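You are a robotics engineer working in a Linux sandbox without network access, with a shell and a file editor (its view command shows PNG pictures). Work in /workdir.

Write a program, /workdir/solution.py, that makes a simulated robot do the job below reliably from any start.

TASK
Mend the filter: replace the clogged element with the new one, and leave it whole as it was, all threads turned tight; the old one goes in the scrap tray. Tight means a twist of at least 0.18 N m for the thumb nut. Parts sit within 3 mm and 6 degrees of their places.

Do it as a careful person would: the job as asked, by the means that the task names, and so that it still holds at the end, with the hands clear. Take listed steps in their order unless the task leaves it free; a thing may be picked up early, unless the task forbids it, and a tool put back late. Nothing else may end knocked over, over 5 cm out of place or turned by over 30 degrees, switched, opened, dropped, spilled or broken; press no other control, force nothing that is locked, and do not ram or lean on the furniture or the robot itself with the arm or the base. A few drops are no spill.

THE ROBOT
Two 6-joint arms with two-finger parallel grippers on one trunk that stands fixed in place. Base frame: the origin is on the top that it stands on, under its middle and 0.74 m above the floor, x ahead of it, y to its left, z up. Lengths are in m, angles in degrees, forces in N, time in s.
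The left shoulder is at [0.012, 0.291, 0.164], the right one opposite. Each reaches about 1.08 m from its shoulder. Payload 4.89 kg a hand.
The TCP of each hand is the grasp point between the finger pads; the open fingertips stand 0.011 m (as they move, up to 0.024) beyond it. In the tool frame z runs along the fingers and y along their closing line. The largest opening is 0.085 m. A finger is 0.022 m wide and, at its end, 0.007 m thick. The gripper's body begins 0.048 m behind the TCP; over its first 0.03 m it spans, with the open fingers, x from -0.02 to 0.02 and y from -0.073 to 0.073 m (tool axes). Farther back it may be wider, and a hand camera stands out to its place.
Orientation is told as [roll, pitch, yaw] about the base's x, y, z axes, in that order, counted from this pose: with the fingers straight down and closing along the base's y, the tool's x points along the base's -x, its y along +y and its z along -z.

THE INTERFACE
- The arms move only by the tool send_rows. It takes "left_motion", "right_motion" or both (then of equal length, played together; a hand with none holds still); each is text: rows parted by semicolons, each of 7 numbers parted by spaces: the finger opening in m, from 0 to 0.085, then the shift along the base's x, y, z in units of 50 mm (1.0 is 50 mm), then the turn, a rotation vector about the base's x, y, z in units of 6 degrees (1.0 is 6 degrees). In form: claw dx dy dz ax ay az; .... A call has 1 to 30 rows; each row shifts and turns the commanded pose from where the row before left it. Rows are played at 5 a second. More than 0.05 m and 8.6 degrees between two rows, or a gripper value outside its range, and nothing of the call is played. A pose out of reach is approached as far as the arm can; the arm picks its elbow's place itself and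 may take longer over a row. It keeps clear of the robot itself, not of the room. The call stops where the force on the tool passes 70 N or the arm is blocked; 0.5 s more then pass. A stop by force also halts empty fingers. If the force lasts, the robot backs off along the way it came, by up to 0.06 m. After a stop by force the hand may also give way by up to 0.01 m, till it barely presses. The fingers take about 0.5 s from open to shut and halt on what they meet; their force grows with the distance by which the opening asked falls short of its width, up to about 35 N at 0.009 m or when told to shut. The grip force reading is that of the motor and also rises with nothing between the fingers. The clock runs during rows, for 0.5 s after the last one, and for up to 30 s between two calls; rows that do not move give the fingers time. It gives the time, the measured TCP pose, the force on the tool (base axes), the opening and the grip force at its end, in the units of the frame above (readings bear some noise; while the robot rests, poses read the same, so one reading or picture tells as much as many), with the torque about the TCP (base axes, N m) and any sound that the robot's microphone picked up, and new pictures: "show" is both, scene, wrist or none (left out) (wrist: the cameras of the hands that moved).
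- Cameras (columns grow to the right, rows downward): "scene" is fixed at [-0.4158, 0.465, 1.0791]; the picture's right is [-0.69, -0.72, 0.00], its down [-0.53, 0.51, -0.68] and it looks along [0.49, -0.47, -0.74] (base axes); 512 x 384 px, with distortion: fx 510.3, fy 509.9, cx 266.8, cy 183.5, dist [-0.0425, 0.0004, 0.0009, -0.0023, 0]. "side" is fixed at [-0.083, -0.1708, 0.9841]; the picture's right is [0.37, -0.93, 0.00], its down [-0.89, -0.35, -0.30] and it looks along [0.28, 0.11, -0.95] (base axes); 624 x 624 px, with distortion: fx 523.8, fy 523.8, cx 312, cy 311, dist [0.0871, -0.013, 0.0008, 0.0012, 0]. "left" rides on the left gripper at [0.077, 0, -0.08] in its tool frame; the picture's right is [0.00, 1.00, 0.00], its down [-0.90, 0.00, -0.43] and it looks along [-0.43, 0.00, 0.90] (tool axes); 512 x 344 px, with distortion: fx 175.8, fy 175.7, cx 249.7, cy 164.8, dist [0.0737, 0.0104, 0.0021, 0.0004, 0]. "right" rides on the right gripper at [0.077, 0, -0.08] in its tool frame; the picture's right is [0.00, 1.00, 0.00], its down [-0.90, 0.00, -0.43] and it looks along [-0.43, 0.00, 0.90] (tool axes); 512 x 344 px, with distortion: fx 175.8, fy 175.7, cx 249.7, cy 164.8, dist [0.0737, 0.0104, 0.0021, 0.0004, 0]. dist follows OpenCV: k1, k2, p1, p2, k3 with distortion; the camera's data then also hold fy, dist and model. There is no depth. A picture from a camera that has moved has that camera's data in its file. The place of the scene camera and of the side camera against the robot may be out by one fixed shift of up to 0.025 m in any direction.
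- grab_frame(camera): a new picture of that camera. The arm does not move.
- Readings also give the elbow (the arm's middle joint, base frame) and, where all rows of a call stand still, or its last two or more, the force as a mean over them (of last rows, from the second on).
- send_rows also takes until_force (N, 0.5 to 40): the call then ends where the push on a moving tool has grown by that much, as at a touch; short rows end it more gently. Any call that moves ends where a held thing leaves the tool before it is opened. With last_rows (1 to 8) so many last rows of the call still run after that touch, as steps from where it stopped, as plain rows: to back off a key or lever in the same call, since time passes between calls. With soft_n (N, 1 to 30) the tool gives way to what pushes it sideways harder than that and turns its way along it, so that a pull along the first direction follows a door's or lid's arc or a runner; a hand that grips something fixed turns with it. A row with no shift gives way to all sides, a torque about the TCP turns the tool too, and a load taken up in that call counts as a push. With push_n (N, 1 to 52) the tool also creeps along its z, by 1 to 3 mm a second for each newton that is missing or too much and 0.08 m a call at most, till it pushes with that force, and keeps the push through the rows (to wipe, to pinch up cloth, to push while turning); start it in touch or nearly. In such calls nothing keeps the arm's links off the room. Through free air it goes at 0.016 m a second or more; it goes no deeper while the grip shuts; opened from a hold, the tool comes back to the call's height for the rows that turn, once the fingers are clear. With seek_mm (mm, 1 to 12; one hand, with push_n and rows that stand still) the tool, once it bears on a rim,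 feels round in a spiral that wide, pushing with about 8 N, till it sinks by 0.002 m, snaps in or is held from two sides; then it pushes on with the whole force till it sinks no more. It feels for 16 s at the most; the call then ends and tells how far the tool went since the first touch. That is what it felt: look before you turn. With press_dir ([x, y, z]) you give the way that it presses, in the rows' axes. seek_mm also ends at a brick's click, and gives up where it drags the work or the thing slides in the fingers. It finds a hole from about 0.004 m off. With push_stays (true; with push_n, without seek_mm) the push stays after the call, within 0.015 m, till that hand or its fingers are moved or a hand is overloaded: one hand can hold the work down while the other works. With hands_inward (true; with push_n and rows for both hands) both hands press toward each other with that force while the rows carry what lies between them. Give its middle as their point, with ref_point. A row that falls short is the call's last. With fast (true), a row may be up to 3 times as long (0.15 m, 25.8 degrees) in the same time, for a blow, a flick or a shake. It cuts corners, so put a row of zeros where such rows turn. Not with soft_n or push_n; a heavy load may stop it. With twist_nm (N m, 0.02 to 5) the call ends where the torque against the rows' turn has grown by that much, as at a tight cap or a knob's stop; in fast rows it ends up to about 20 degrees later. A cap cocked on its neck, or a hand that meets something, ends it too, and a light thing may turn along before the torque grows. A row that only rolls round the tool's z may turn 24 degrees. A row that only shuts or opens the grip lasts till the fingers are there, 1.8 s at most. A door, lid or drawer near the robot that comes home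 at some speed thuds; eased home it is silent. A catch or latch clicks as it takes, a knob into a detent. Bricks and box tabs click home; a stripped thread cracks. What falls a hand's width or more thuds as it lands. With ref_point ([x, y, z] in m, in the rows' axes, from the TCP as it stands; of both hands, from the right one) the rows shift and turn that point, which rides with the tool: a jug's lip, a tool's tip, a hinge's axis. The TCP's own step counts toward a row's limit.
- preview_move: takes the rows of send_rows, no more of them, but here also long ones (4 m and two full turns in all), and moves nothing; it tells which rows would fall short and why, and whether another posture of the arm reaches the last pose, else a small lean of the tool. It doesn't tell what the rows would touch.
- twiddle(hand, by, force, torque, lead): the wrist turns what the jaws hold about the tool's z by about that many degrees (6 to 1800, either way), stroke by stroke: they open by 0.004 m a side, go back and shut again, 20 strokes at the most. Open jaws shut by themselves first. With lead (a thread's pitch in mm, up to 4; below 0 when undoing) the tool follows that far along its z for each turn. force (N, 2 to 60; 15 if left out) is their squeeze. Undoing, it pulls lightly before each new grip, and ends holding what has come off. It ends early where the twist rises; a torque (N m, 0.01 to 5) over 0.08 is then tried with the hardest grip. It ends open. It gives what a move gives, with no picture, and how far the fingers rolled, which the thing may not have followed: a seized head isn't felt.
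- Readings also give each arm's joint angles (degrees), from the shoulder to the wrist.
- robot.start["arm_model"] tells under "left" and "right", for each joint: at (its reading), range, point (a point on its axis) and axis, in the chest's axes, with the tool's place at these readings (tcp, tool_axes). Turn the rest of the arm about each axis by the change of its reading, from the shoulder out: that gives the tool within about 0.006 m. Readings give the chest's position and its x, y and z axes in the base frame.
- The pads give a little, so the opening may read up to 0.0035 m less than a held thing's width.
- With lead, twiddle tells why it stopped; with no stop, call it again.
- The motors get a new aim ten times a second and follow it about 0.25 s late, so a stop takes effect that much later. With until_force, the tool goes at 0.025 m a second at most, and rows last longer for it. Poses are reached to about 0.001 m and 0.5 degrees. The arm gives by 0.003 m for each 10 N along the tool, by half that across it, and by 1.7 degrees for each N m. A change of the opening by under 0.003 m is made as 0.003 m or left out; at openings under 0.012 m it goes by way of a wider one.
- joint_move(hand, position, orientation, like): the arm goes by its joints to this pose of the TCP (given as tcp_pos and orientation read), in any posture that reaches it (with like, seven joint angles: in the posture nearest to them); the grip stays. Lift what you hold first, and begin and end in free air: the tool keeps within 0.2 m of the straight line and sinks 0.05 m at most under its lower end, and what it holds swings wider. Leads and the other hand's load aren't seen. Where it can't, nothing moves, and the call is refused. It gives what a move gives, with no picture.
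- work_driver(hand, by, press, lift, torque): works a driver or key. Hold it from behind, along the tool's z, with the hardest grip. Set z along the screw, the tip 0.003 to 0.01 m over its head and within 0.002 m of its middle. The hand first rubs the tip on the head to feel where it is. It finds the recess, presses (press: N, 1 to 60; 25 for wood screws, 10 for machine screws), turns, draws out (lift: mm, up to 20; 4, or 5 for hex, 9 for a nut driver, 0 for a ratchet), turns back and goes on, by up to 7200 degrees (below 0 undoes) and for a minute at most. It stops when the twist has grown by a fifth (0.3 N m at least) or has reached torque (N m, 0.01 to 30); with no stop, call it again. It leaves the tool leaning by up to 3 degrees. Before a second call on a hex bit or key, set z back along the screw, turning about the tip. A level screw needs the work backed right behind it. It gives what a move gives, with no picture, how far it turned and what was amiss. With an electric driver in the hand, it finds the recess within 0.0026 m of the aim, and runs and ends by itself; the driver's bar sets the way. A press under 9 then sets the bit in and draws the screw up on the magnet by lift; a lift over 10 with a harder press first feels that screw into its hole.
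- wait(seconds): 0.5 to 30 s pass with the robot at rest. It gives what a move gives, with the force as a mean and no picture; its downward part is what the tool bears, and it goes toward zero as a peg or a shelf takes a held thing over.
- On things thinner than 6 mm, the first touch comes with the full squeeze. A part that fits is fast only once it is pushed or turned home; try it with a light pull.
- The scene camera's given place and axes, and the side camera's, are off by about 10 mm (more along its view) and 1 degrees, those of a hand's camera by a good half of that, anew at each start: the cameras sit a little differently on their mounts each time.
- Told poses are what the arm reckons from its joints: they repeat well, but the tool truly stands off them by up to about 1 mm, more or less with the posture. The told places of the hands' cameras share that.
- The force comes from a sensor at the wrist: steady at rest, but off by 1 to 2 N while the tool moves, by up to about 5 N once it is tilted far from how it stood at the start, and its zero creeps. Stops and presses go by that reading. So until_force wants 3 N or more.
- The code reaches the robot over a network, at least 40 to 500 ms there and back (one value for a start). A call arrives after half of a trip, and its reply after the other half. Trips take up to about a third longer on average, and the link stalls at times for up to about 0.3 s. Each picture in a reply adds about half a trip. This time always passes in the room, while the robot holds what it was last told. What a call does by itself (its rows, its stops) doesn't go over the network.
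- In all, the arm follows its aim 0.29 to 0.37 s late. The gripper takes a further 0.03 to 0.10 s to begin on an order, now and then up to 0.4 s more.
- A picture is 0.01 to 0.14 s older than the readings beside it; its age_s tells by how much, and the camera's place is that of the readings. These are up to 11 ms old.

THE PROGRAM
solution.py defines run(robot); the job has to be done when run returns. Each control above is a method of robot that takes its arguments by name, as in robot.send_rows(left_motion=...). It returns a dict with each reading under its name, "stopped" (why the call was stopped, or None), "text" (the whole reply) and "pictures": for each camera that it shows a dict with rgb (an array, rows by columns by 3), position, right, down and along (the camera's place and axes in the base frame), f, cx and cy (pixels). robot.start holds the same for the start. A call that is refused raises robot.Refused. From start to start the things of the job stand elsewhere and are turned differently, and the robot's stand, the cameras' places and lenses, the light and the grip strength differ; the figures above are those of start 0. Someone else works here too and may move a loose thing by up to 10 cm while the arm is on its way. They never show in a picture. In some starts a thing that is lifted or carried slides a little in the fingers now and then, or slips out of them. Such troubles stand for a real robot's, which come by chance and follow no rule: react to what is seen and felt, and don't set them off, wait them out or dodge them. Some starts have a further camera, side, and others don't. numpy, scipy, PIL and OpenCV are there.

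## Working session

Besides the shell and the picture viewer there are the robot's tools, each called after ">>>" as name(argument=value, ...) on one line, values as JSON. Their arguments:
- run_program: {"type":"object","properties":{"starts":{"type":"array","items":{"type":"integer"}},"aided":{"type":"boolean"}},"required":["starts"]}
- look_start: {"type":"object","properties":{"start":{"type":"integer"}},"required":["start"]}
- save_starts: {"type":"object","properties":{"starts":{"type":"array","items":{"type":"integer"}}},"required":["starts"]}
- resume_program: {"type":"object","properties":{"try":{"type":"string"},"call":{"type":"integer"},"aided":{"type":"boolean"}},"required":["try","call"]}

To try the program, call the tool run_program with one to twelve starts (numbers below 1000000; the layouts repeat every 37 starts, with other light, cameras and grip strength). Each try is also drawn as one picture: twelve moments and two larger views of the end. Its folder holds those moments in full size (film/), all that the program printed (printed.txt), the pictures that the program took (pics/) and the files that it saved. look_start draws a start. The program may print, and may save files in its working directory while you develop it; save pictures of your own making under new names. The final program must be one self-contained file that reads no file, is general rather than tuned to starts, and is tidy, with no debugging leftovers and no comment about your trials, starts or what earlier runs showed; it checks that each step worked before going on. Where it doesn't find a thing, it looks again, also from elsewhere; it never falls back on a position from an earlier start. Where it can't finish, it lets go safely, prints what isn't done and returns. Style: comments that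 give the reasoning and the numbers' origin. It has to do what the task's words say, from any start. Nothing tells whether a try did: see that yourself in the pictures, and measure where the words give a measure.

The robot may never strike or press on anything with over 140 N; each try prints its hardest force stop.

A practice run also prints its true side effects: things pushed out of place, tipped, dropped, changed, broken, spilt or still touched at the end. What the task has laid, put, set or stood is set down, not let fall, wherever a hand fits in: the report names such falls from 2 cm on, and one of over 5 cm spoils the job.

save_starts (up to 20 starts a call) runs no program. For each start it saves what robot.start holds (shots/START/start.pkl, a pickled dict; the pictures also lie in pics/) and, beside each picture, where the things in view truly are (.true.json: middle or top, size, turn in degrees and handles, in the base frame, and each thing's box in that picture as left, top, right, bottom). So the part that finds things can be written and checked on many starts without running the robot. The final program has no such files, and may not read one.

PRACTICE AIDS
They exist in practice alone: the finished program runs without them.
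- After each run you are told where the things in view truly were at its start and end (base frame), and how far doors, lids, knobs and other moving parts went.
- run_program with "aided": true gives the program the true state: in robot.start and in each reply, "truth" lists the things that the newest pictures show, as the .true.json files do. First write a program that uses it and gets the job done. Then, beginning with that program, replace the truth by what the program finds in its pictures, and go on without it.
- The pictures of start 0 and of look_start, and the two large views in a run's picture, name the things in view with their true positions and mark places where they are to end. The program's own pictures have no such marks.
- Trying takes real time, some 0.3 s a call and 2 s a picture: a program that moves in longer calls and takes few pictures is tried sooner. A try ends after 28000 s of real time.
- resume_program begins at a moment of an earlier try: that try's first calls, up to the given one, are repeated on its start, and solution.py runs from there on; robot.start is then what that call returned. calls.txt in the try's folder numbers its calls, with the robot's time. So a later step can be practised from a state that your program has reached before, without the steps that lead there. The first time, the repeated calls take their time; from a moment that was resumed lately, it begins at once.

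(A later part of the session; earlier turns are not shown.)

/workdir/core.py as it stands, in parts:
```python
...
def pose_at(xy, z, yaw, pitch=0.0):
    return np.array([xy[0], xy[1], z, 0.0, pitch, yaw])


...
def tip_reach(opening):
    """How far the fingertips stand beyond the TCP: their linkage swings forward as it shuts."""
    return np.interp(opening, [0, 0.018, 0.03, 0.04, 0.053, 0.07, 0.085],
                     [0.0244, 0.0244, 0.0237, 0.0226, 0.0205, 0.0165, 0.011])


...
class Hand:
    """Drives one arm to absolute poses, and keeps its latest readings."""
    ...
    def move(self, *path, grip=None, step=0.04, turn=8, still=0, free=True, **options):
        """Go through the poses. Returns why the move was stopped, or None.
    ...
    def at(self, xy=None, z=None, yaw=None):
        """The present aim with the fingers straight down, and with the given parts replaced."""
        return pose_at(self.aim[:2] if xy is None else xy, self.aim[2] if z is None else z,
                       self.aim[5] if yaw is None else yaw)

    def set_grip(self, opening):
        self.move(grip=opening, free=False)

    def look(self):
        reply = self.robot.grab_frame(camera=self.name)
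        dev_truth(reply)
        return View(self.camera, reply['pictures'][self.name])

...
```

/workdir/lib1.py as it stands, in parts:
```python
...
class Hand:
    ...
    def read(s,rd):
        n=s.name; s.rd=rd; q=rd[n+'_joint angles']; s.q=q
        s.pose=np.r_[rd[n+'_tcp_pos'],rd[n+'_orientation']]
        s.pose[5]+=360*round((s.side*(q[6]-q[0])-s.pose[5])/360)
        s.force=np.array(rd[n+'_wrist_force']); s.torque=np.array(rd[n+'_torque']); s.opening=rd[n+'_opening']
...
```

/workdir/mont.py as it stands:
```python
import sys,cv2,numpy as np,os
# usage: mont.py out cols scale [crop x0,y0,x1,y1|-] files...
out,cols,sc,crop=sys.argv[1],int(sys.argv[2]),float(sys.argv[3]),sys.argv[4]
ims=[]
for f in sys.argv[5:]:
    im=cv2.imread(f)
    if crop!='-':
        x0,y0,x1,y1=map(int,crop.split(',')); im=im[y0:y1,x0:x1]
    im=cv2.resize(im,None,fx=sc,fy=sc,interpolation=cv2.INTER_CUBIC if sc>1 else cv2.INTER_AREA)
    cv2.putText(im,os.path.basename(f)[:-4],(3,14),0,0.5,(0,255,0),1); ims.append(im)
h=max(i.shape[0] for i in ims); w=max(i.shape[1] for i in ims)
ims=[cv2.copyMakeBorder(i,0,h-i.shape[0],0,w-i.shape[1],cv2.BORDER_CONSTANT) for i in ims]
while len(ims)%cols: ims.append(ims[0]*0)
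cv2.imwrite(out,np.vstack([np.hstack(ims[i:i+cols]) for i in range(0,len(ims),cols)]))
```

>>> run_program(starts=[111,112,113,114,115,116,117,118,119,120,121,122])

```text
start 111: the program ran to its end; ended at 458 s after 283 calls; force stops 0; side effects: none; picture: runs/021_start111/film.png
truly, at the start (base frame, m): new element middle [0.076, 0.121, 0.024], turned -176.0 degrees; spring seat middle [0.145, -0.01, 0.086], turned -90.0 degrees; filter bowl middle [0.145, -0.01, 0.064], turned -90.0 degrees; thumb nut middle [0.145, -0.01, 0.104], turned -90.0 degrees; clogged element middle [0.145, -0.01, 0.056], turned -90.0 degrees; scrap tray top [0.07, -0.176, 0.004], turned -112.0 degrees; filter leaflet middle [0.389, -0.018, 0.133], turned -84.0 degrees
truly, at the end (base frame, m): new element middle [0.145, -0.011, 0.056], turned -177.0 degrees; spring seat middle [0.146, -0.01, 0.086], turned -90.0 degrees; filter bowl middle [0.145, -0.011, 0.064], turned -80.0 degrees; thumb nut middle [0.145, -0.01, 0.104], turned -47.0 degrees; clogged element middle [0.078, -0.171, 0.028], turned -91.0 degrees; scrap tray top [0.07, -0.176, 0.004], turned -112.0 degrees; filter leaflet middle [0.389, -0.018, 0.133], turned -84.0 degrees
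DONE top diff 0.0

start 112: the program ran to its end; ended at 708 s after 421 calls; force stops 0; side effects: none; picture: runs/021_start112/film.png
truly, at the start (base frame, m): new element middle [0.055, 0.171, 0.024], turned -44.0 degrees; filter bowl middle [0.095, 0.04, 0.064], turned -88.0 degrees; thumb nut middle [0.095, 0.04, 0.104], turned -88.0 degrees; clogged element middle [0.095, 0.04, 0.056], turned -90.0 degrees; scrap tray top [0.195, -0.222, 0.004], turned -92.0 degrees; scrap tray middle [0.195, -0.222, 0.013], turned -92.0 degrees; filter leaflet middle [0.228, 0.126, 0.136], turned -83.0 degrees; grease tin middle [0.205, -0.585, 0.012], turned -90.0 degrees
truly, at the end (base frame, m): new element middle [0.095, 0.04, 0.056], turned -34.0 degrees; spring seat middle [0.095, 0.04, 0.086], turned -83.0 degrees; filter bowl middle [0.095, 0.04, 0.064], turned -87.0 degrees; thumb nut middle [0.095, 0.04, 0.104], turned -74.0 degrees; clogged element middle [0.199, -0.223, 0.028], turned -179.0 degrees; scrap tray top [0.195, -0.222, 0.004], turned -92.0 degrees; filter leaflet middle [0.228, 0.126, 0.136], turned -83.0 degrees; light switch rocker middle [0.484, 0.25, 0.453], turned to 7.0 degrees (shut -7.0, open 7.0)
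truly, parts that move: brown box lid flap turns from 90 (shut) to 0 (open) degrees: 0 at the start, 0 to 0 on the way, 0 at the end; light switch rocker turns from -7 (shut) to 7 (open) degrees: 7 at the start, 7 to 7 on the way, 7 at the end
DONE top diff 0.0

start 113: the program ran to its end; ended at 242 s after 147 calls; force stops 0; side effects: ff worn was dropped, not set down; picture: runs/021_start113/film.png
truly, at the start (base frame, m): new element middle [0.046, 0.08, 0.024], turned -176.0 degrees; spring seat middle [0.145, -0.01, 0.086], turned -90.0 degrees; filter bowl middle [0.145, -0.01, 0.064], turned -90.0 degrees; thumb nut middle [0.145, -0.01, 0.104], turned -90.0 degrees; clogged element middle [0.145, -0.01, 0.056], turned -90.0 degrees; scrap tray top [0.074, -0.191, 0.004], turned -117.0 degrees; light switch rocker middle [0.533, 0.2, 0.453], turned to 7.0 degrees (shut -7.0, open 7.0); filter leaflet middle [0.353, -0.075, 0.133], turned -89.0 degrees
truly, at the end (base frame, m): new element middle [0.046, 0.08, 0.024], turned -176.0 degrees; spring seat middle [0.192, -0.116, 0.006], turned -60.0 degrees; filter bowl middle [0.084, 0.16, 0.032], turned -90.0 degrees; thumb nut middle [0.144, 0.101, 0.008], turned 13.0 degrees; clogged element middle [0.087, -0.216, 0.023], turned 141.0 degrees; scrap tray top [0.074, -0.191, 0.004], turned -116.0 degrees; scrap tray middle [0.074, -0.191, 0.013], turned -116.0 degrees; filter leaflet middle [0.353, -0.075, 0.133], turned -89.0 degrees
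truly, parts that move: light switch rocker turns from -7 (shut) to 7 (open) degrees: 7 at the start, 7 to 7 on the way, 7 at the end
   ! 237.9 [78.7, -189.3, 199.4] heard: thud stopped in row 10 (left hand): the held thing left the tool; the commanded pose is now the measured one
Not done: the clogged element has left the fingers.

start 114: the program ran to its end; ended at 680 s after 436 calls; force stops 0; side effects: none; picture: runs/021_start114/film.png
truly, at the start (base frame, m): new element middle [0.063, 0.189, 0.024], turned 6.0 degrees; spring seat middle [0.095, 0.04, 0.086], turned -90.0 degrees; filter bowl middle [0.095, 0.04, 0.064], turned -90.0 degrees; thumb nut middle [0.095, 0.04, 0.104], turned -90.0 degrees; clogged element middle [0.095, 0.04, 0.056], turned -90.0 degrees; scrap tray top [0.024, -0.23, 0.004], turned -52.0 degrees; light switch rocker middle [0.484, 0.25, 0.453], turned to 7.0 degrees (shut -7.0, open 7.0); filter leaflet middle [0.338, 0.096, 0.133], turned -96.0 degrees; grease tin middle [0.205, -0.585, 0.012], turned -90.0 degrees
truly, at the end (base frame, m): new element middle [0.095, 0.04, 0.056], turned 75.0 degrees; spring seat middle [0.095, 0.041, 0.086], turned -82.0 degrees; filter bowl middle [0.095, 0.041, 0.064], turned -99.0 degrees; thumb nut middle [0.095, 0.04, 0.104], turned -77.0 degrees; clogged element middle [0.027, -0.226, 0.028], turned -91.0 degrees; scrap tray top [0.024, -0.23, 0.004], turned -52.0 degrees; light switch rocker middle [0.484, 0.25, 0.453], turned to 7.0 degrees (shut -7.0, open 7.0); filter leaflet middle [0.338, 0.096, 0.133], turned -96.0 degrees
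truly, parts that move: light switch rocker turns from -7 (shut) to 7 (open) degrees: 7 at the start, 7 to 7 on the way, 7 at the end; brown box lid flap turns from 90 (shut) to 0 (open) degrees: 0 at the start, 0 to 0 on the way, 0 at the end
DONE top diff 0.1

start 115: the program ran to its end; ended at 362 s after 170 calls; force stops 0; side effects: none; picture: runs/021_start115/film.png
truly, at the start (base frame, m): new element middle [0.139, 0.092, 0.024], turned 84.0 degrees; spring seat middle [0.145, -0.01, 0.086], turned -90.0 degrees; filter bowl middle [0.145, -0.01, 0.064], turned -90.0 degrees; thumb nut middle [0.145, -0.01, 0.104], turned -90.0 degrees; clogged element middle [0.145, -0.01, 0.056], turned -90.0 degrees; scrap tray top [0.062, -0.189, 0.004], turned -105.0 degrees; filter leaflet middle [0.397, -0.124, 0.133], turned -96.0 degrees
truly, at the end (base frame, m): new element middle [0.145, -0.01, 0.056], turned 45.0 degrees; spring seat middle [0.181, -0.222, 0.006], turned -79.0 degrees; filter bowl middle [0.252, 0.028, 0.032], turned -90.0 degrees; thumb nut middle [0.228, -0.057, 0.008], turned -90.0 degrees; clogged element middle [0.063, -0.186, 0.028], turned -91.0 degrees; scrap tray top [0.062, -0.189, 0.004], turned -105.0 degrees; scrap tray middle [0.062, -0.189, 0.013], turned -105.0 degrees; filter leaflet middle [0.397, -0.124, 0.133], turned -96.0 degrees
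Not done: the spring seat is not where it was.

start 116: the program ran to its end; ended at 453 s after 289 calls; force stops 0; side effects: none; picture: runs/021_start116/film.png
truly, at the start (base frame, m): new element middle [0.066, 0.075, 0.024], turned 98.0 degrees; spring seat middle [0.145, -0.01, 0.086], turned -90.0 degrees; filter bowl middle [0.145, -0.01, 0.064], turned -90.0 degrees; thumb nut middle [0.145, -0.01, 0.104], turned -90.0 degrees; clogged element middle [0.145, -0.01, 0.056], turned -90.0 degrees; scrap tray top [0.141, -0.16, 0.004], turned -74.0 degrees; light switch rocker middle [0.534, 0.2, 0.453], turned to 7.0 degrees (shut -7.0, open 7.0); filter leaflet middle [0.355, -0.014, 0.133], turned -92.0 degrees; scrap tray middle [0.141, -0.16, 0.013], turned -74.0 degrees
truly, at the end (base frame, m): new element middle [0.145, -0.011, 0.056], turned 98.0 degrees; spring seat middle [0.145, -0.011, 0.086], turned -89.0 degrees; filter bowl middle [0.145, -0.011, 0.064], turned -89.0 degrees; thumb nut middle [0.145, -0.01, 0.104], turned -117.0 degrees; clogged element middle [0.143, -0.152, 0.028], turned -91.0 degrees; scrap tray top [0.141, -0.16, 0.004], turned -74.0 degrees; light switch rocker middle [0.534, 0.2, 0.453], turned to 7.0 degrees (shut -7.0, open 7.0); filter leaflet middle [0.355, -0.014, 0.133], turned -92.0 degrees
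truly, parts that move: light switch rocker turns from -7 (shut) to 7 (open) degrees: 7 at the start, 7 to 7 on the way, 7 at the end
DONE top diff -0.1

start 117: the program ran to its end; ended at 576 s after 396 calls; force stops 0; side effects: none; picture: runs/021_start117/film.png
truly, at the start (base frame, m): new element middle [0.188, -0.173, 0.024], turned -34.0 degrees; spring seat middle [0.105, -0.04, 0.086], turned 90.0 degrees; filter bowl middle [0.105, -0.04, 0.064], turned 90.0 degrees; thumb nut middle [0.105, -0.04, 0.104], turned 90.0 degrees; clogged element middle [0.105, -0.04, 0.056], turned 90.0 degrees; scrap tray top [0.09, 0.153, 0.004], turned 97.0 degrees
truly, at the end (base frame, m): new element middle [0.105, -0.04, 0.056], turned -84.0 degrees; spring seat middle [0.106, -0.04, 0.086], turned 92.0 degrees; filter bowl middle [0.106, -0.04, 0.064], turned 90.0 degrees; thumb nut middle [0.105, -0.04, 0.104], turned 36.0 degrees; clogged element middle [0.09, 0.15, 0.028], turned 141.0 degrees; scrap tray top [0.09, 0.153, 0.004], turned 97.0 degrees; scrap tray middle [0.09, 0.153, 0.013], turned 97.0 degrees
DONE top diff -0.1

start 118: the program ran to its end; ended at 516 s after 277 calls; force stops 0; side effects: none; picture: runs/021_start118/film.png
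truly, at the start (base frame, m): new element middle [0.107, 0.21, 0.024], turned -171.0 degrees; spring seat middle [0.145, -0.01, 0.086], turned -90.0 degrees; filter bowl middle [0.145, -0.01, 0.064], turned -90.0 degrees; thumb nut middle [0.145, -0.01, 0.104], turned -90.0 degrees; clogged element middle [0.145, -0.01, 0.056], turned -90.0 degrees; scrap tray top [0.27, -0.24, 0.004], turned -51.0 degrees; light switch rocker middle [0.534, 0.2, 0.453], turned to 7.0 degrees (shut -7.0, open 7.0); scrap tray middle [0.27, -0.24, 0.013], turned -51.0 degrees; filter leaflet middle [0.352, 0.087, 0.133], turned -91.0 degrees
truly, at the end (base frame, m): new element middle [0.145, -0.01, 0.056], turned -171.0 degrees; spring seat middle [0.145, -0.009, 0.086], turned -91.0 degrees; filter bowl middle [0.145, -0.01, 0.064], turned -91.0 degrees; thumb nut middle [0.145, -0.01, 0.104], turned -46.0 degrees; clogged element middle [0.27, -0.236, 0.028], turned -87.0 degrees; scrap tray top [0.27, -0.24, 0.004], turned -51.0 degrees; scrap tray middle [0.27, -0.24, 0.013], turned -51.0 degrees; filter leaflet middle [0.352, 0.087, 0.133], turned -91.0 degrees
truly, parts that move: light switch rocker turns from -7 (shut) to 7 (open) degrees: 7 at the start, 7 to 7 on the way, 7 at the end
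DONE top diff 0.0

start 119: the program ran to its end; ended at 449 s after 275 calls; force stops 0; side effects: none; picture: runs/021_start119/film.png
truly, at the start (base frame, m): new element middle [0.122, 0.229, 0.024], turned 145.0 degrees; spring seat middle [0.145, 0.09, 0.086], turned -90.0 degrees; filter bowl middle [0.145, 0.09, 0.064], turned -90.0 degrees; thumb nut middle [0.145, 0.09, 0.104], turned -90.0 degrees; clogged element middle [0.145, 0.09, 0.056], turned -90.0 degrees; scrap tray top [0.113, -0.188, 0.004], turned -121.0 degrees; light switch rocker middle [0.534, 0.3, 0.453], turned to 7.0 degrees (shut -7.0, open 7.0); grease tin middle [0.255, -0.535, 0.012], turned -90.0 degrees; scrap tray middle [0.113, -0.188, 0.013], turned -121.0 degrees; bolt carton middle [0.17, -0.53, 0.012], turned -95.0 degrees; filter leaflet middle [0.389, 0.098, 0.133], turned -79.0 degrees
truly, at the end (base frame, m): new element middle [0.145, 0.09, 0.056], turned 116.0 degrees; spring seat middle [0.145, 0.09, 0.086], turned -90.0 degrees; filter bowl middle [0.145, 0.09, 0.064], turned -90.0 degrees; thumb nut middle [0.145, 0.09, 0.104], turned -41.0 degrees; clogged element middle [0.112, -0.181, 0.028], turned -89.0 degrees; scrap tray top [0.113, -0.188, 0.004], turned -121.0 degrees; scrap tray middle [0.113, -0.188, 0.013], turned -121.0 degrees; filter leaflet middle [0.389, 0.098, 0.133], turned -79.0 degrees
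truly, parts that move: light switch rocker turns from -7 (shut) to 7 (open) degrees: 7 at the start, 7 to 7 on the way, 7 at the end; brown box lid flap turns from 90 (shut) to 0 (open) degrees: 0 at the start, 0 to 0 on the way, 0 at the end
DONE top diff 0.1

start 120: the program ran to its end; ended at 567 s after 310 calls; force stops 0; side effects: none; picture: runs/021_start120/film.png
truly, at the start (base frame, m): new element middle [0.161, 0.22, 0.024], turned -84.0 degrees; spring seat middle [0.145, -0.01, 0.086], turned -90.0 degrees; filter bowl middle [0.145, -0.01, 0.064], turned -90.0 degrees; thumb nut middle [0.145, -0.01, 0.104], turned -90.0 degrees; clogged element middle [0.145, -0.01, 0.056], turned -90.0 degrees; scrap tray top [0.049, -0.218, 0.004], turned -76.0 degrees; light switch rocker middle [0.534, 0.2, 0.453], turned to 7.0 degrees (shut -7.0, open 7.0); filter leaflet middle [0.359, -0.04, 0.133], turned -86.0 degrees
truly, at the end (base frame, m): new element middle [0.146, -0.01, 0.056], turned -83.0 degrees; spring seat middle [0.145, -0.011, 0.086], turned -89.0 degrees; filter bowl middle [0.145, -0.011, 0.064], turned -90.0 degrees; thumb nut middle [0.145, -0.01, 0.104], turned -116.0 degrees; clogged element middle [0.05, -0.216, 0.028], turned -91.0 degrees; scrap tray top [0.049, -0.218, 0.004], turned -76.0 degrees; light switch rocker middle [0.534, 0.2, 0.453], turned to 7.0 degrees (shut -7.0, open 7.0); filter leaflet middle [0.359, -0.04, 0.133], turned -86.0 degrees
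truly, parts that move: light switch rocker turns from -7 (shut) to 7 (open) degrees: 7 at the start, 7 to 7 on the way, 7 at the end
DONE top diff 0.0

start 121: the program ran to its end; ended at 735 s after 504 calls; force stops 0; side effects: none; picture: runs/021_start121/film.png
truly, at the start (base frame, m): new element middle [0.078, 0.233, 0.024], turned -10.0 degrees; spring seat middle [0.095, 0.04, 0.086], turned -90.0 degrees; filter bowl middle [0.095, 0.04, 0.064], turned -90.0 degrees; thumb nut middle [0.095, 0.04, 0.104], turned -90.0 degrees; clogged element middle [0.095, 0.04, 0.056], turned -90.0 degrees; scrap tray top [0.08, -0.211, 0.004], turned -95.0 degrees; light switch rocker middle [0.484, 0.25, 0.453], turned to 7.0 degrees (shut -7.0, open 7.0); filter leaflet middle [0.354, -0.017, 0.133], turned -96.0 degrees
truly, at the end (base frame, m): new element middle [0.095, 0.04, 0.056], turned 60.0 degrees; spring seat middle [0.094, 0.041, 0.086], turned -82.0 degrees; filter bowl middle [0.096, 0.041, 0.064], turned -90.0 degrees; thumb nut middle [0.095, 0.04, 0.104], turned -104.0 degrees; clogged element middle [0.076, -0.174, 0.028], turned -160.0 degrees; scrap tray top [0.08, -0.211, 0.004], turned -95.0 degrees; filter leaflet middle [0.354, -0.017, 0.133], turned -96.0 degrees; scrap tray middle [0.08, -0.211, 0.013], turned -95.0 degrees
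truly, parts that move: light switch rocker turns from -7 (shut) to 7 (open) degrees: 7 at the start, 7 to 7 on the way, 7 at the end
DONE top diff 0.0

start 122: the program ran to its end; ended at 556 s after 283 calls; force stops 0; side effects: none; picture: runs/021_start122/film.png
truly, at the start (base frame, m): new element middle [0.101, 0.146, 0.024], turned 67.0 degrees; spring seat middle [0.145, -0.01, 0.086], turned -90.0 degrees; filter bowl middle [0.145, -0.01, 0.064], turned -90.0 degrees; thumb nut middle [0.145, -0.01, 0.104], turned -90.0 degrees; clogged element middle [0.145, -0.01, 0.056], turned -90.0 degrees; scrap tray top [0.137, -0.191, 0.004], turned -112.0 degrees; light switch rocker middle [0.534, 0.2, 0.453], turned to 7.0 degrees (shut -7.0, open 7.0); filter leaflet middle [0.416, -0.027, 0.133], turned -91.0 degrees; scrap tray middle [0.137, -0.191, 0.013], turned -112.0 degrees
truly, at the end (base frame, m): new element middle [0.145, -0.011, 0.056], turned 67.0 degrees; spring seat middle [0.146, -0.01, 0.086], turned -71.0 degrees; filter bowl middle [0.145, -0.01, 0.064], turned -90.0 degrees; thumb nut middle [0.145, -0.01, 0.104], turned -49.0 degrees; clogged element middle [0.135, -0.195, 0.028], turned -91.0 degrees; scrap tray top [0.137, -0.191, 0.004], turned -112.0 degrees; light switch rocker middle [0.534, 0.2, 0.453], turned to 7.0 degrees (shut -7.0, open 7.0); filter leaflet middle [0.416, -0.027, 0.133], turned -91.0 degrees
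truly, parts that move: light switch rocker turns from -7 (shut) to 7 (open) degrees: 7 at the start, 7 to 7 on the way, 7 at the end
DONE top diff 0.1
```

```bash
cd /workdir; tail -22 runs/021_start113/log.txt | cut -c1-220; cat runs/021_start113/printed.txt | tail; echo; grep -v "^  " runs/021_start115/log.txt | cut -c1-150; tail -12 runs/021_start115/log.txt | cut -c1-200; grep -h "tighten\|run down\|free after" runs/021_*/log.txt | paste - - - 
```

```text
in hand spring seat [-0.3, 0.4] 1.15 0.0189
  travel [12.0, 26.7] 0.0 3 170.0
    l 214.1 [191.7, -116.1, 48.7] [0.1, 0.1, -110.1] err [-0.3, -0.1, 0.4] F [0.0, 0.4, 0.5] Tz 0.0 op 0.0189 
in hand spring seat [-0.2, 0.9] 1.03 0.0189
    l 217.5 [191.8, -116.3, 28.1] [0.1, 0.2, -110.1] err [-0.2, -0.3, 4.8] F [-0.3, 0.0, 0.7] Tz 0.01 op 0.0189 {'until_force': 4} stopped in row 13 (left hand): the force on the tool changed by as much as was asked; the
stand spring seat True -0.2
    l 218.6 [191.8, -116.3, 28.1] [0.1, 0.2, -110.1] err [0.0, 0.0, 0.0] F [-0.3, 0.2, 0.2] Tz 0.02 op 0.0368 
    l 220.2 [191.9, -116.3, 61.7] [0.1, -0.1, -110.1] err [0.1, 0.0, -0.3] F [-0.1, 0.4, 0.2] Tz -0.01 op 0.0368 
stood spring seat [192.2, -116.9] [0.2, -0.9] 1.12
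    l 221.6 [191.9, -116.3, 61.7] [0.1, -0.4, -110.1] err [0.1, 0.0, -0.2] F [-0.4, 0.3, 0.6] Tz 0.0 op 0.0579 
  travel [26.3, 4.3] 0.0 3 170.0
    l 224.1 [145.1, -10.0, 129.9] [-0.1, 0.0, -139.9] err [-0.1, 0.1, -0.1] F [-0.1, -0.4, 1.3] Tz 0.01 op 0.0579 
on filter clogged element [0.5, -0.1] 0.91
    l 225.2 [145.3, -10.3, 110.4] [-0.2, 0.0, -139.9] err [0.1, -0.2, 0.4] F [-0.4, 1.0, 0.7] Tz 0.01 op 0.0579 
    l 228.9 [145.5, -10.3, 79.7] [-0.1, 0.0, -139.9] err [0.3, -0.2, -0.9] F [-0.2, 0.4, 0.8] Tz 0.01 op 0.0579 {'until_force': 6}
    l 230.7 [145.5, -10.3, 79.7] [-0.2, 0.0, -139.9] err [0.2, -0.1, -0.5] F [-0.4, 0.5, 0.8] Tz 0.01 op 0.039 
    l 235.2 [145.1, -10.9, 168.1] [-0.2, 0.0, -139.9] err [-0.1, -0.8, -0.5] F [0.2, 0.4, -0.1] Tz -0.01 op 0.039 {'until_force': 15}
in hand clogged element [-1.4, -0.3] 0.84 0.039
  travel [11.8, 23.0] 0.0 3 200.0
    l 237.9 [78.7, -189.3, 199.4] [-0.2, 0.0, -139.8] err [0.8, 1.5, 101.8] F [0.0, 1.1, 0.4] Tz 0.0 op 0.0323  heard: thud stopped in row 10 (left hand): the held thing left the tool; the commanded pose is now the measu
Not done: the clogged element has left the fingers.
    l 241.9 [79.0, -188.9, 249.9] [-0.2, -0.1, -139.9] err [0.3, 0.4, -0.1] F [0.1, -0.1, 0.1] Tz 0.02 op 0.0323 
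   ! 237.9 [78.7, -189.3, 199.4] heard: thud stopped in row 10 (left hand): the held thing left the tool; the commanded pose is now the measured one
Not done: the clogged element has left the fingers.

card [ 0.3   -0.112 -6.   ] 0.6
filter [ 1.45e-01 -7.00e-03 -1.00e+01] 0.43
tray [ 6.40e-02 -1.86e-01  7.50e+01] 0.8
element [0.14  0.097 0.   ] 0.92
merit left 4 [44.4, 26.4]
merit right 4 [63.4, 11.3]
calibrated left [145.5, -10.1] 0.32 [0.6, -0.9, 3.6]
again [ 0.3   -0.114 -6.   ] [  0.145  -0.01  -10.   ]
top -0.1
strokes -212.0 -68.0
free after 6.4 [145.3, -9.8]
in hand thumb nut [-0.2, 0.0] 0.71 0.03
in hand thumb nut [-0.9, 0.3] 1.05 0.03
stand thumb nut True -0.2
stood thumb nut [228.6, -56.8] [0.6, -0.8] 0.82
on filter bowl [0.2, -0.3] 0.86
in hand bowl [-0.9, 0.7] 0.58 0.0529
in hand bowl [-1.4, 1.0] 0.52 0.0529
stand bowl True 0.3
stood bowl [252.6, 27.6] [0.6, -0.4] 0.98
on filter spring seat [0.4, -0.3] 0.8
in hand spring seat [-0.5, 0.7] 1.11 0.0188
in hand spring seat [-0.6, 0.7] 1.17 0.0188
stand spring seat True 0.1
stood spring seat [168.8, -128.6] [0.8, -0.6] 1.12
on filter clogged element [0.3, -0.0] 0.9
in hand clogged element [-1.5, 0.5] 0.84 0.0392
in hand clogged element [-1.5, 0.6] 0.88 0.0392
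stand clogged element True -0.1
stood clogged element [64.0, -185.6] [0.4, 0.1] 1.1
sight new element [139.6, 92.6] [-0.1, -4.3] 1.28
in hand new element [-1.5, -0.0] 0.96 0.04
in hand new element [-2.1, 0.6] 0.89 0.04
on stud new element True 7.5 [-0.2, -0.5]
sought new element 0.8 [-0.4, 0.8]
fitted new element [0.2, 0.4] 1.02
sight spring seat [160.4, -151.2] [-8.4, -22.6] 0.12
Not done: the spring seat is not where it was.
on stud new element True 7.5 [-0.2, -0.5]
    l 346.6 [144.9, -9.0, 81.4] [0.2, 0.2, -140.4] err [-0.2, 1.3, -6.7] F [7.3, -3.5, 1.0] Tz 0.01 op 0.0395 {'push_n': 6, 'seek_mm': 4} the left tool went since the first touch: [-0.0006, 0.0012, -0
sought new element 0.8 [-0.4, 0.8]
    l 348.5 [144.9, -8.9, 81.4] [0.3, 0.2, -140.4] err [0.0, 0.1, 0.0] F [0.2, -0.1, -0.4] Tz 0.01 op 0.0577 
    l 350.6 [142.6, -8.2, 128.7] [-0.7, -0.2, -140.4] err [-2.3, 0.8, -1.3] F [0.2, -0.4, -0.7] Tz 0.0 op 0.0577 
fitted new element [0.2, 0.4] 1.02
    l 352.6 [142.6, -8.2, 128.6] [-0.7, -0.2, -140.4] err [-1.4, 0.5, -0.9] F [0.0, -0.2, -0.6] Tz 0.0 op 0.0367 
  travel [-2.5, 26.9] 0.0 3 140.0
    l 355.3 [167.3, -128.2, 61.0] [-0.9, -0.2, -139.9] err [-1.5, 0.4, -1.0] F [0.0, -0.2, 0.2] Tz 0.01 op 0.0367 
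sight spring seat [160.4, -151.2] [-8.4, -22.6] 0.12
Not done: the spring seat is not where it was.
    l 361.6 [167.0, -127.7, 249.2] [0.0, -0.4, -139.9] err [-1.2, 0.7, -0.8] F [0.0, -0.2, -0.8] Tz -0.01 op 0.0367 
free after 6.4 [144.7, -10.1]	run down 6.03 [144.9, -9.9]	tighten 27 0.45 -0.06
free after 6.22 [94.8, 40.0]	run down 6.06 [94.9, 40.0]	tighten 18 0.43 0.0
free after 6.4 [145.2, -10.1]	free after 6.22 [94.9, 39.9]	run down 6.02 [95.0, 40.3]
tighten 18 0.5 -0.01	free after 6.4 [145.3, -9.8]	free after 6.4 [145.1, -9.8]
run down 6.25 [145.0, -9.8]	tighten 36 0.39 -0.01	free after 6.04 [105.3, -40.3]
run down 6.01 [105.0, -40.2]	tighten 36 0.4 -0.01	free after 6.4 [144.9, -10.2]
run down 6.02 [144.8, -10.1]	tighten 12 0.45 -0.05	free after 6.4 [145.5, 90.3]
run down 6.03 [145.6, 90.3]	tighten 6 0.43 -0.04	free after 6.4 [145.2, -9.7]
run down 6.22 [145.2, -9.7]	tighten 36 0.4 0.0	free after 6.11 [95.4, 40.0]
run down 6.0 [95.1, 40.1]	tighten 27 0.43 0.0	free after 6.4 [145.0, -10.0]
run down 6.02 [145.1, -9.9]	tighten 27 0.42 0.0	
```

View /workdir/runs/021_start113/film.png

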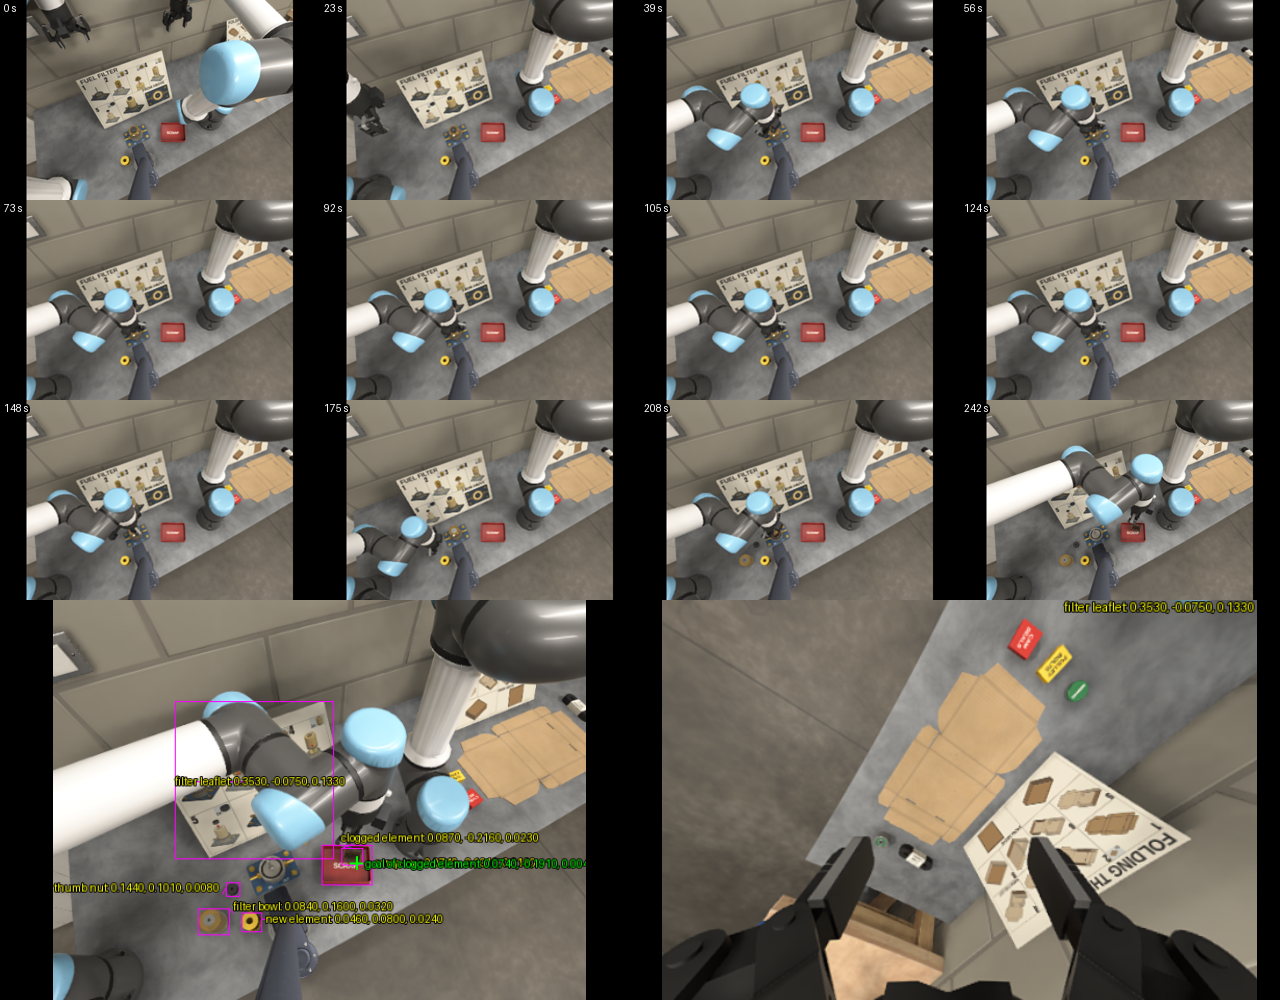

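```bash
cd /workdir; for d in runs/021_*; do echo -n "${d: -3} "; grep -h "^in hand\|^stand \|^on stud\|^sought" $d/log.txt | sed -e 's/thumb nut/N/;s/spring seat/S/;s/clogged element/O/;s/new element/E/;s/bowl/B/' | awk '{ if ($1=="in") printf "%s%s%s ", $3,$4,$5; else if ($1=="stand") printf "|z%s| ", $4; else if ($1=="on") printf "|s%s| ", $5; else printf "SEEK ";}'; echo; done; python - <<'EOF'
import json,glob
f=sorted(glob.glob('/workdir/shots/3/pics/*side.true.json'))[0]
print(open(f).read()[:1500])
EOF
```

```text
111 N[-1.0,0.4] N[0.4,-0.5] |z-0.2| B[-1.3,0.7] B[-1.5,0.1] |z0.5| S[-0.2,-0.2] S[-0.3,0.1] |z-0.7| O[-1.7,-0.1] O[-1.9,-0.2] |z-0.0| E[-0.6,-0.2] E[-0.9,-0.4] |s-0.6| S[-0.8,-0.3] S[-0.6,-0.4] |s-0.0| B[-1.0,0.4] B[-0.5,0.2] |s0.2| N[-0.2,0.1] N[-1.0,-0.2] |s2.2| SEEK 
112 N[-1.0,0.0] N[-0.9,-0.3] |z0.2| B[-1.3,0.1] B[-1.7,-0.4] |z-0.3| S[-0.4,-0.4] S[-1.1,-0.7] |z0.1| O[1.5,-0.1] O[0.9,0.0] |z-0.4| E[-1.1,-0.1] E[-1.1,0.4] |s-0.4| S[-0.1,-0.9] S[0.1,-0.5] |s-0.5| B[-1.3,0.1] B[-1.2,-0.1] |s0.6| N[-0.6,0.1] N[-0.7,0.2] |s-0.8| 
113 N[-0.7,0.7] N[-0.0,0.5] |z-0.9| B[-1.8,1.8] B[-2.3,2.0] |z0.5| S[-0.3,0.4] S[-0.2,0.9] |z-0.2| O[-1.4,-0.3] 
114 N[-0.4,0.1] N[-0.2,-0.3] |z-0.1| B[-0.9,0.3] B[-0.8,0.6] |z0.5| S[0.6,0.1] S[-0.7,-0.5] |z-0.7| O[-0.4,-0.0] O[-0.7,0.4] |z-0.7| E[1.1,0.0] E[1.3,-0.2] |s6.2| SEEK S[-1.8,-0.2] S[-0.3,0.0] |s25.4| SEEK B[-1.3,0.3] B[-0.7,0.3] |s12.8| SEEK N[-0.7,-0.1] N[-1.0,0.1] |s-0.2| 
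115 N[-0.2,0.0] N[-0.9,0.3] |z-0.2| B[-0.9,0.7] B[-1.4,1.0] |z0.3| S[-0.5,0.7] S[-0.6,0.7] |z0.1| O[-1.5,0.5] O[-1.5,0.6] |z-0.1| E[-1.5,-0.0] E[-2.1,0.6] |s7.5| SEEK 
116 N[-0.2,-0.2] N[-0.3,-0.0] |z-0.3| B[-1.6,0.4] B[-1.9,0.4] |z0.6| S[-1.3,-0.2] S[-1.3,-0.0] |z0.9| O[-0.7,0.5] O[-1.2,0.5] |z-0.3| E[-0.2,0.2] E[-0.2,0.3] |s-0.5| S[-0.1,-0.0] S[-0.0,-0.1] |s0.1| B[-1.4,0.7] B[-1.6,0.3] |s0.1| N[0.6,0.2] N[0.1,-0.1] |s1.2| 
117 N[0.2,0.2] N[0.3,0.7] |z-0.2| B[-0.7,0.8] B[-0.7,-0.0] |z0.2| S[-0.2,0.8] S[-0.5,0.2] |z0.6| O[-0.0,-0.2] O[0.7,-0.1] |z-1.0| E[-0.7,0.4] E[-0.1,0.5] |s-0.3| S[-1.5,-0.2] S[0.1,0.9] |s0.5| B[-1.1,-0.2] B[-2.1,1.0] |s0.5| N[-1.9,0.0] N[-2.1,0.4] |s3.6| SEEK 
118 N[0.0,0.2] N[-0.3,0.4] |z0.7| B[0.4,0.4] B[0.6,0.4] |z0.1| S[1.2,0.2] S[0.9,0.4] |z-0.5| O[0.9,0.1] O[0.5,0.2] |z-0.1| E[0.2,0.1] E[0.5,0.6] |s-0.3| S[1.2,0.0] S[1.3,0.1] |s-0.7| B[0.1,0.1] B[0.2,0.4] |s-0.1| N[-0.3,0.3] N[-0.2,0.3] |s-0.6| 
119 N[-0.8,-0.4] N[-0.8,0.2] |z0.1| B[-0.9,0.4] B[-2.3,-0.0] |z0.2| S[-0.2,-0.2] S[-0.2,-0.1] |z-0.0| O[-2.2,0.0] O[-1.9,-0.2] |z0.1| E[0.4,-0.3] E[0.4,-0.2] |s-0.6| S[-0.6,-0.2] S[-0.5,-0.1] |s0.1| B[-1.5,0.4] B[-0.8,0.4] |s0.6| N[-0.8,-0.3] N[-0.2,-0.1] |s-0.5| 
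120 N[-0.5,0.3] N[-0.6,0.4] |z-0.2| B[-2.6,0.2] B[-2.2,0.2] |z0.7| S[-1.3,0.4] S[-1.8,0.6] |z0.6| O[-0.5,0.3] O[-0.4,0.3] |z-0.8| E[-0.2,0.5] E[-0.6,0.6] |s6.2| SEEK S[-0.9,0.5] S[-0.1,0.2] |s-0.4| B[-1.3,0.3] B[-1.2,0.5] |s0.9| N[-0.7,0.2] N[-0.5,0.0] |s2.0| 
121 N[-0.2,-0.2] N[-0.5,-0.6] |z0.0| B[-1.1,-0.3] B[-0.8,0.0] |z0.4| S[-0.0,-1.2] S[-1.1,-0.7] |z-0.3| O[0.0,-0.3] O[0.2,-0.4] |z0.1| E[0.2,-0.3] E[-0.1,-0.5] |s6.2| SEEK S[-0.5,-0.8] S[0.4,-0.6] |s26.1| SEEK B[-1.6,0.1] B[-2.0,-0.3] |s0.4| N[-1.0,-0.5] N[-1.1,-0.6] |s0.1| 
122 N[-0.8,-0.4] N[-0.5,0.6] |z0.4| B[-0.0,0.6] B[0.2,0.3] |z0.1| S[-1.0,0.3] S[-1.4,0.4] |z0.4| O[-0.7,0.3] O[-0.3,0.5] |z-0.3| E[-1.4,0.4] E[-1.3,0.4] |s7.2| SEEK S[-0.9,0.3] S[-0.4,0.2] |s0.2| B[-1.4,0.3] B[-1.6,0.4] |s0.5| N[-0.6,0.1] N[-0.3,-0.2] |s-0.5| 
{"time_s": 0.0, "things": [{"name": "new element", "centre": [0.063, 0.189, 0.024], "size": [0.04, 0.04, 0.048], "yaw": 6.0, "tilt": 0, "foot_top_z": [0.0, 0.048], "box": [312, 479, 335, 504]}, {"name": "spring seat", "centre": [0.095, 0.04, 0.086], "size": [0.03, 0.03, 0.012], "yaw": -90.0, "tilt": 0, "foot_top_z": [0.08, 0.092], "box": [285, 403, 302, 413]}, {"name": "filter bowl", "centre": [0.095, 0.04, 0.064], "size": [0.053, 0.053, 0.064], "yaw": -90.0, "tilt": 0, "foot_top_z": [0.032, 0.097], "box": [278, 388, 308, 422]}, {"name": "thumb nut", "centre": [0.095, 0.04, 0.104], "size": [0.03, 0.03, 0.015], "yaw": -90.0, "tilt": 0, "foot_top_z": [0.096, 0.111], "box": [284, 393, 302, 411]}, {"name": "clogged element", "centre": [0.095, 0.04, 0.056], "size": [0.04, 0.04, 0.048], "yaw": -90.0, "tilt": 0, "foot_top_z": [0.032, 0.08], "box": [281, 393, 305, 418]}, {"name": "scrap tray", "top": [0.024, -0.23, 0.004], "size": [0.118, 0.088], "yaw": -52.0}, {"name": "light switch rocker", "centre":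 [0.484, 0.25, 0.453], "handles": [[0.484, 0.25, 0.433]], "moves": "turns", "axis": [0.0, -1.0, 0.0], "pivot": [0.485, 0.25, 0.453], "now": 7.0, "shut_open": [-7.0, 7.0]}, {"name": "filter leaflet", "centre": [0.338, 0.096, 0.133], "size": [0.42, 0.193, 0.265], "yaw": -96.0, "tilt": 0, "foot_top_z": [0.0, 0.265], "box": [59, 309, 220, 630]}]}
```

```bash
cd /workdir; tail -6 runs/021_start113/calls.txt; cat > solution.py <<'EOF'
import sys, pickle
sys.path.insert(0,'/workdir')
from core import *
def run(robot):
    h=Hand(robot,'left')
    h.set_grip(0.06)
    rd=robot.grab_frame(camera='left')
    t=[t for t in rd['truth'] if t['name']=='clogged element'][0]
    print(t)
    xy=np.array(t['centre'][:2])
    for yaw in (-140,-90,-200):
        h.move(pose_at(xy,0.12,yaw),still=1); h.look()
    h.move(pose_at(xy,0.12,-140),still=1)
EOF
```

```text
142 235.3 s grab_frame
143 237.9 s send_rows
144 238.0 s grab_frame
145 240.6 s wait
146 241.9 s send_rows
147 242.0 s grab_frame
```

>>> resume_program(try="021_start113", call=143, aided=true)

```text
start 113: the program ran to its end; ended at 250 s after 9 calls; force stops 0; side effects: ff worn was dropped, not set down; picture: runs/022_start113/film.png
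truly, at the start (base frame, m): new element middle [0.046, 0.08, 0.024], turned -176.0 degrees; spring seat middle [0.145, -0.01, 0.086], turned -90.0 degrees; filter bowl middle [0.145, -0.01, 0.064], turned -90.0 degrees; thumb nut middle [0.145, -0.01, 0.104], turned -90.0 degrees; clogged element middle [0.145, -0.01, 0.056], turned -90.0 degrees; scrap tray top [0.074, -0.191, 0.004], turned -117.0 degrees; light switch rocker middle [0.533, 0.2, 0.453], turned to 7.0 degrees (shut -7.0, open 7.0); filter leaflet middle [0.353, -0.075, 0.133], turned -89.0 degrees
truly, at the end (base frame, m): new element middle [0.046, 0.08, 0.024], turned -176.0 degrees; spring seat middle [0.192, -0.116, 0.006], turned -60.0 degrees; filter bowl middle [0.084, 0.16, 0.032], turned -90.0 degrees; thumb nut middle [0.144, 0.101, 0.008], turned 13.0 degrees; clogged element middle [0.087, -0.216, 0.023], turned 141.0 degrees; scrap tray top [0.074, -0.191, 0.004], turned -116.0 degrees; scrap tray middle [0.074, -0.191, 0.013], turned -116.0 degrees; filter leaflet middle [0.353, -0.075, 0.133], turned -89.0 degrees; seal carton middle [0.085, -0.635, 0.011], turned -84.0 degrees; bolt carton middle [0.17, -0.63, 0.012], turned -95.0 degrees
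truly, parts that move: light switch rocker turns from -7 (shut) to 7 (open) degrees: 7 at the start, 7 to 7 on the way, 7 at the end
{'name': 'clogged element', 'centre': [0.087, -0.216, 0.023], 'size': [0.04, 0.04, 0.048], 'yaw': 141.0, 'tilt': 90, 'foot_top_z': [-0.001, 0.048]}
```

```bash
cd /workdir; ls runs/022_start113/pics; python mont.py v/a.png 2 1.5 - runs/022_start113/pics/*.png
```

```text
177_left.json
177_left.png
179_left.json
179_left.png
181_left.json
181_left.png
183_left.json
183_left.png
```

View /workdir/v/a.png

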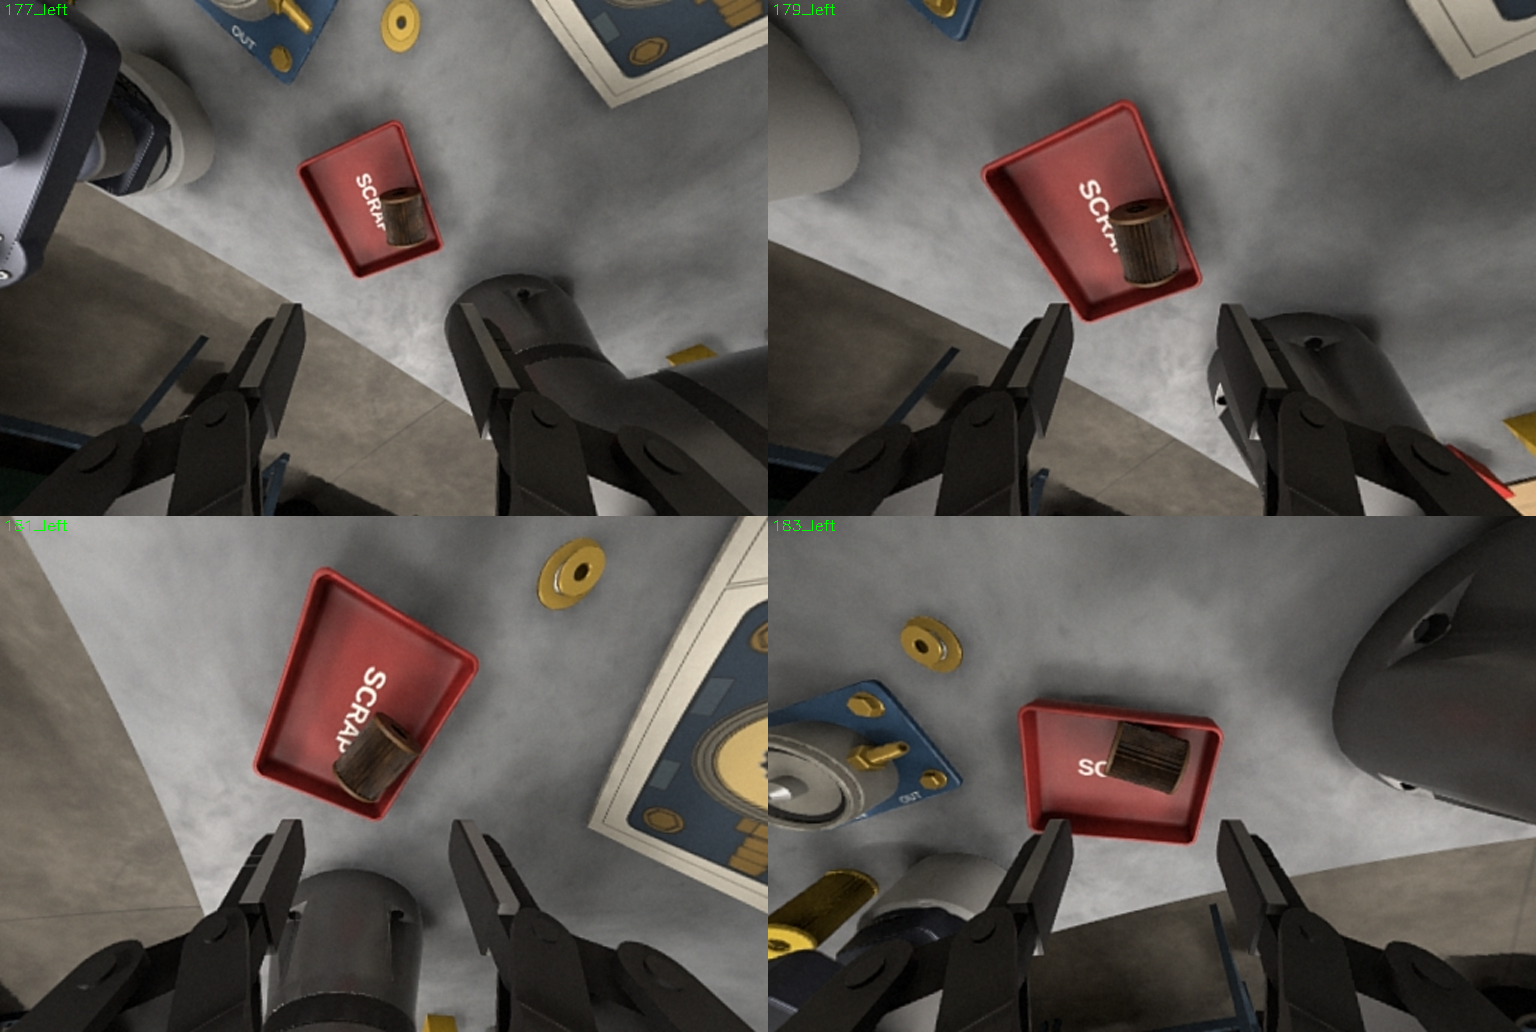

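```bash
cd /workdir; cat > solution.py <<'EOF'
import sys, pickle
sys.path.insert(0,'/workdir')
from core import *
def run(robot):
    h=Hand(robot,'left')
    h.set_grip(0.066)
    xy=np.array([0.087,-0.216]); yaw=-219
    h.move(pose_at(xy,0.1,yaw),still=1); h.look()
    z=0.029+tip_reach(0.048)
    print(h.move(pose_at(xy,z,yaw),step=0.004,until_force=6)); h.look()
    h.set_grip(0.04); print(h.opening)
    h.move(pose_at(xy,z+0.012,yaw),still=1); h.look()
    h.move(pose_at([0.076,-0.195],z+0.012,yaw),still=1)
    print(h.move(pose_at([0.076,-0.195],z-0.005,yaw),step=0.002,until_force=4))
    h.set_grip(0.066); h.move(h.at(z=0.12),still=1); h.look()
EOF
```

```text
(no output)
```

>>> resume_program(try="021_start113", call=143)

```text
start 113: the program ran to its end; ended at 253 s after 13 calls; force stops 0; side effects: ff worn was dropped, not set down; picture: runs/023_start113/film.png
truly, at the start (base frame, m): new element middle [0.046, 0.08, 0.024], turned -176.0 degrees; spring seat middle [0.145, -0.01, 0.086], turned -90.0 degrees; filter bowl middle [0.145, -0.01, 0.064], turned -90.0 degrees; thumb nut middle [0.145, -0.01, 0.104], turned -90.0 degrees; clogged element middle [0.145, -0.01, 0.056], turned -90.0 degrees; scrap tray top [0.074, -0.191, 0.004], turned -117.0 degrees; light switch rocker middle [0.533, 0.2, 0.453], turned to 7.0 degrees (shut -7.0, open 7.0); filter leaflet middle [0.353, -0.075, 0.133], turned -89.0 degrees
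truly, at the end (base frame, m): new element middle [0.046, 0.08, 0.024], turned -176.0 degrees; spring seat middle [0.192, -0.116, 0.006], turned -60.0 degrees; filter bowl middle [0.084, 0.16, 0.032], turned -90.0 degrees; thumb nut middle [0.144, 0.101, 0.008], turned 13.0 degrees; clogged element middle [0.053, -0.192, 0.023], turned 55.0 degrees; scrap tray top [0.074, -0.191, 0.004], turned -117.0 degrees; scrap tray middle [0.074, -0.191, 0.013], turned -117.0 degrees; filter leaflet middle [0.353, -0.075, 0.133], turned -89.0 degrees
truly, parts that move: light switch rocker turns from -7 (shut) to 7 (open) degrees: 7 at the start, 7 to 7 on the way, 7 at the end
None
0.0403
stopped in row 3 (left hand): the force on the tool changed by as much as was asked; the commanded pose now lies on the row's line, as far along as the tool got
```

```bash
cd /workdir; cat runs/023_start113/log.txt | cut -c1-250; python mont.py v/a.png 2 1.2 - runs/023_start113/pics/*.png
```

```text
    l 239.0 [78.5, -189.1, 198.2] [-0.2, 0.0, -139.8] err [-0.1, 0.0, -0.2] F [0.1, 1.1, 0.3] Tz 0.0 op 0.0666 
    l 241.9 [85.9, -216.2, 100.1] [0.0, -0.3, -219.2] err [-1.1, -0.2, 0.1] F [0.1, -0.1, 0.7] Tz 0.04 op 0.0666 
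    l 245.4 [86.6, -216.0, 51.4] [0.0, -0.2, -219.1] err [-0.4, 0.0, 1.1] F [0.4, 1.1, 1.2] Tz -0.01 op 0.0666 {'until_force': 6}
    l 246.6 [86.6, -216.0, 51.3] [0.0, -0.2, -219.1] err [-0.2, 0.0, 0.6] F [0.3, 0.9, 1.2] Tz -0.01 op 0.0403 
    l 247.8 [86.4, -215.8, 62.6] [0.0, -0.2, -219.1] err [-0.6, 0.2, 0.3] F [0.0, 0.6, 0.2] Tz 0.0 op 0.0403 
    l 249.0 [76.3, -195.2, 62.9] [0.1, -0.2, -219.1] err [0.3, -0.2, 0.6] F [-0.1, 0.0, 1.0] Tz 0.0 op 0.0403 
    l 250.2 [76.2, -195.9, 62.2] [0.1, -0.3, -219.1] err [0.2, -0.9, 16.9] F [0.2, -0.8, 1.5] Tz 0.01 op 0.0403 {'until_force': 4} stopped in row 3 (left hand): the force on the tool changed by as much as was asked; the commanded pose now lies on the
    l 251.3 [76.2, -195.9, 62.2] [0.1, -0.3, -219.1] err [0.0, 0.0, 0.0] F [0.0, 0.0, 0.8] Tz 0.0 op 0.0666 
    l 252.7 [75.7, -195.6, 120.2] [0.0, 0.3, -219.1] err [-0.5, 0.3, 0.2] F [-0.1, -0.2, 0.3] Tz 0.01 op 0.0666 
```

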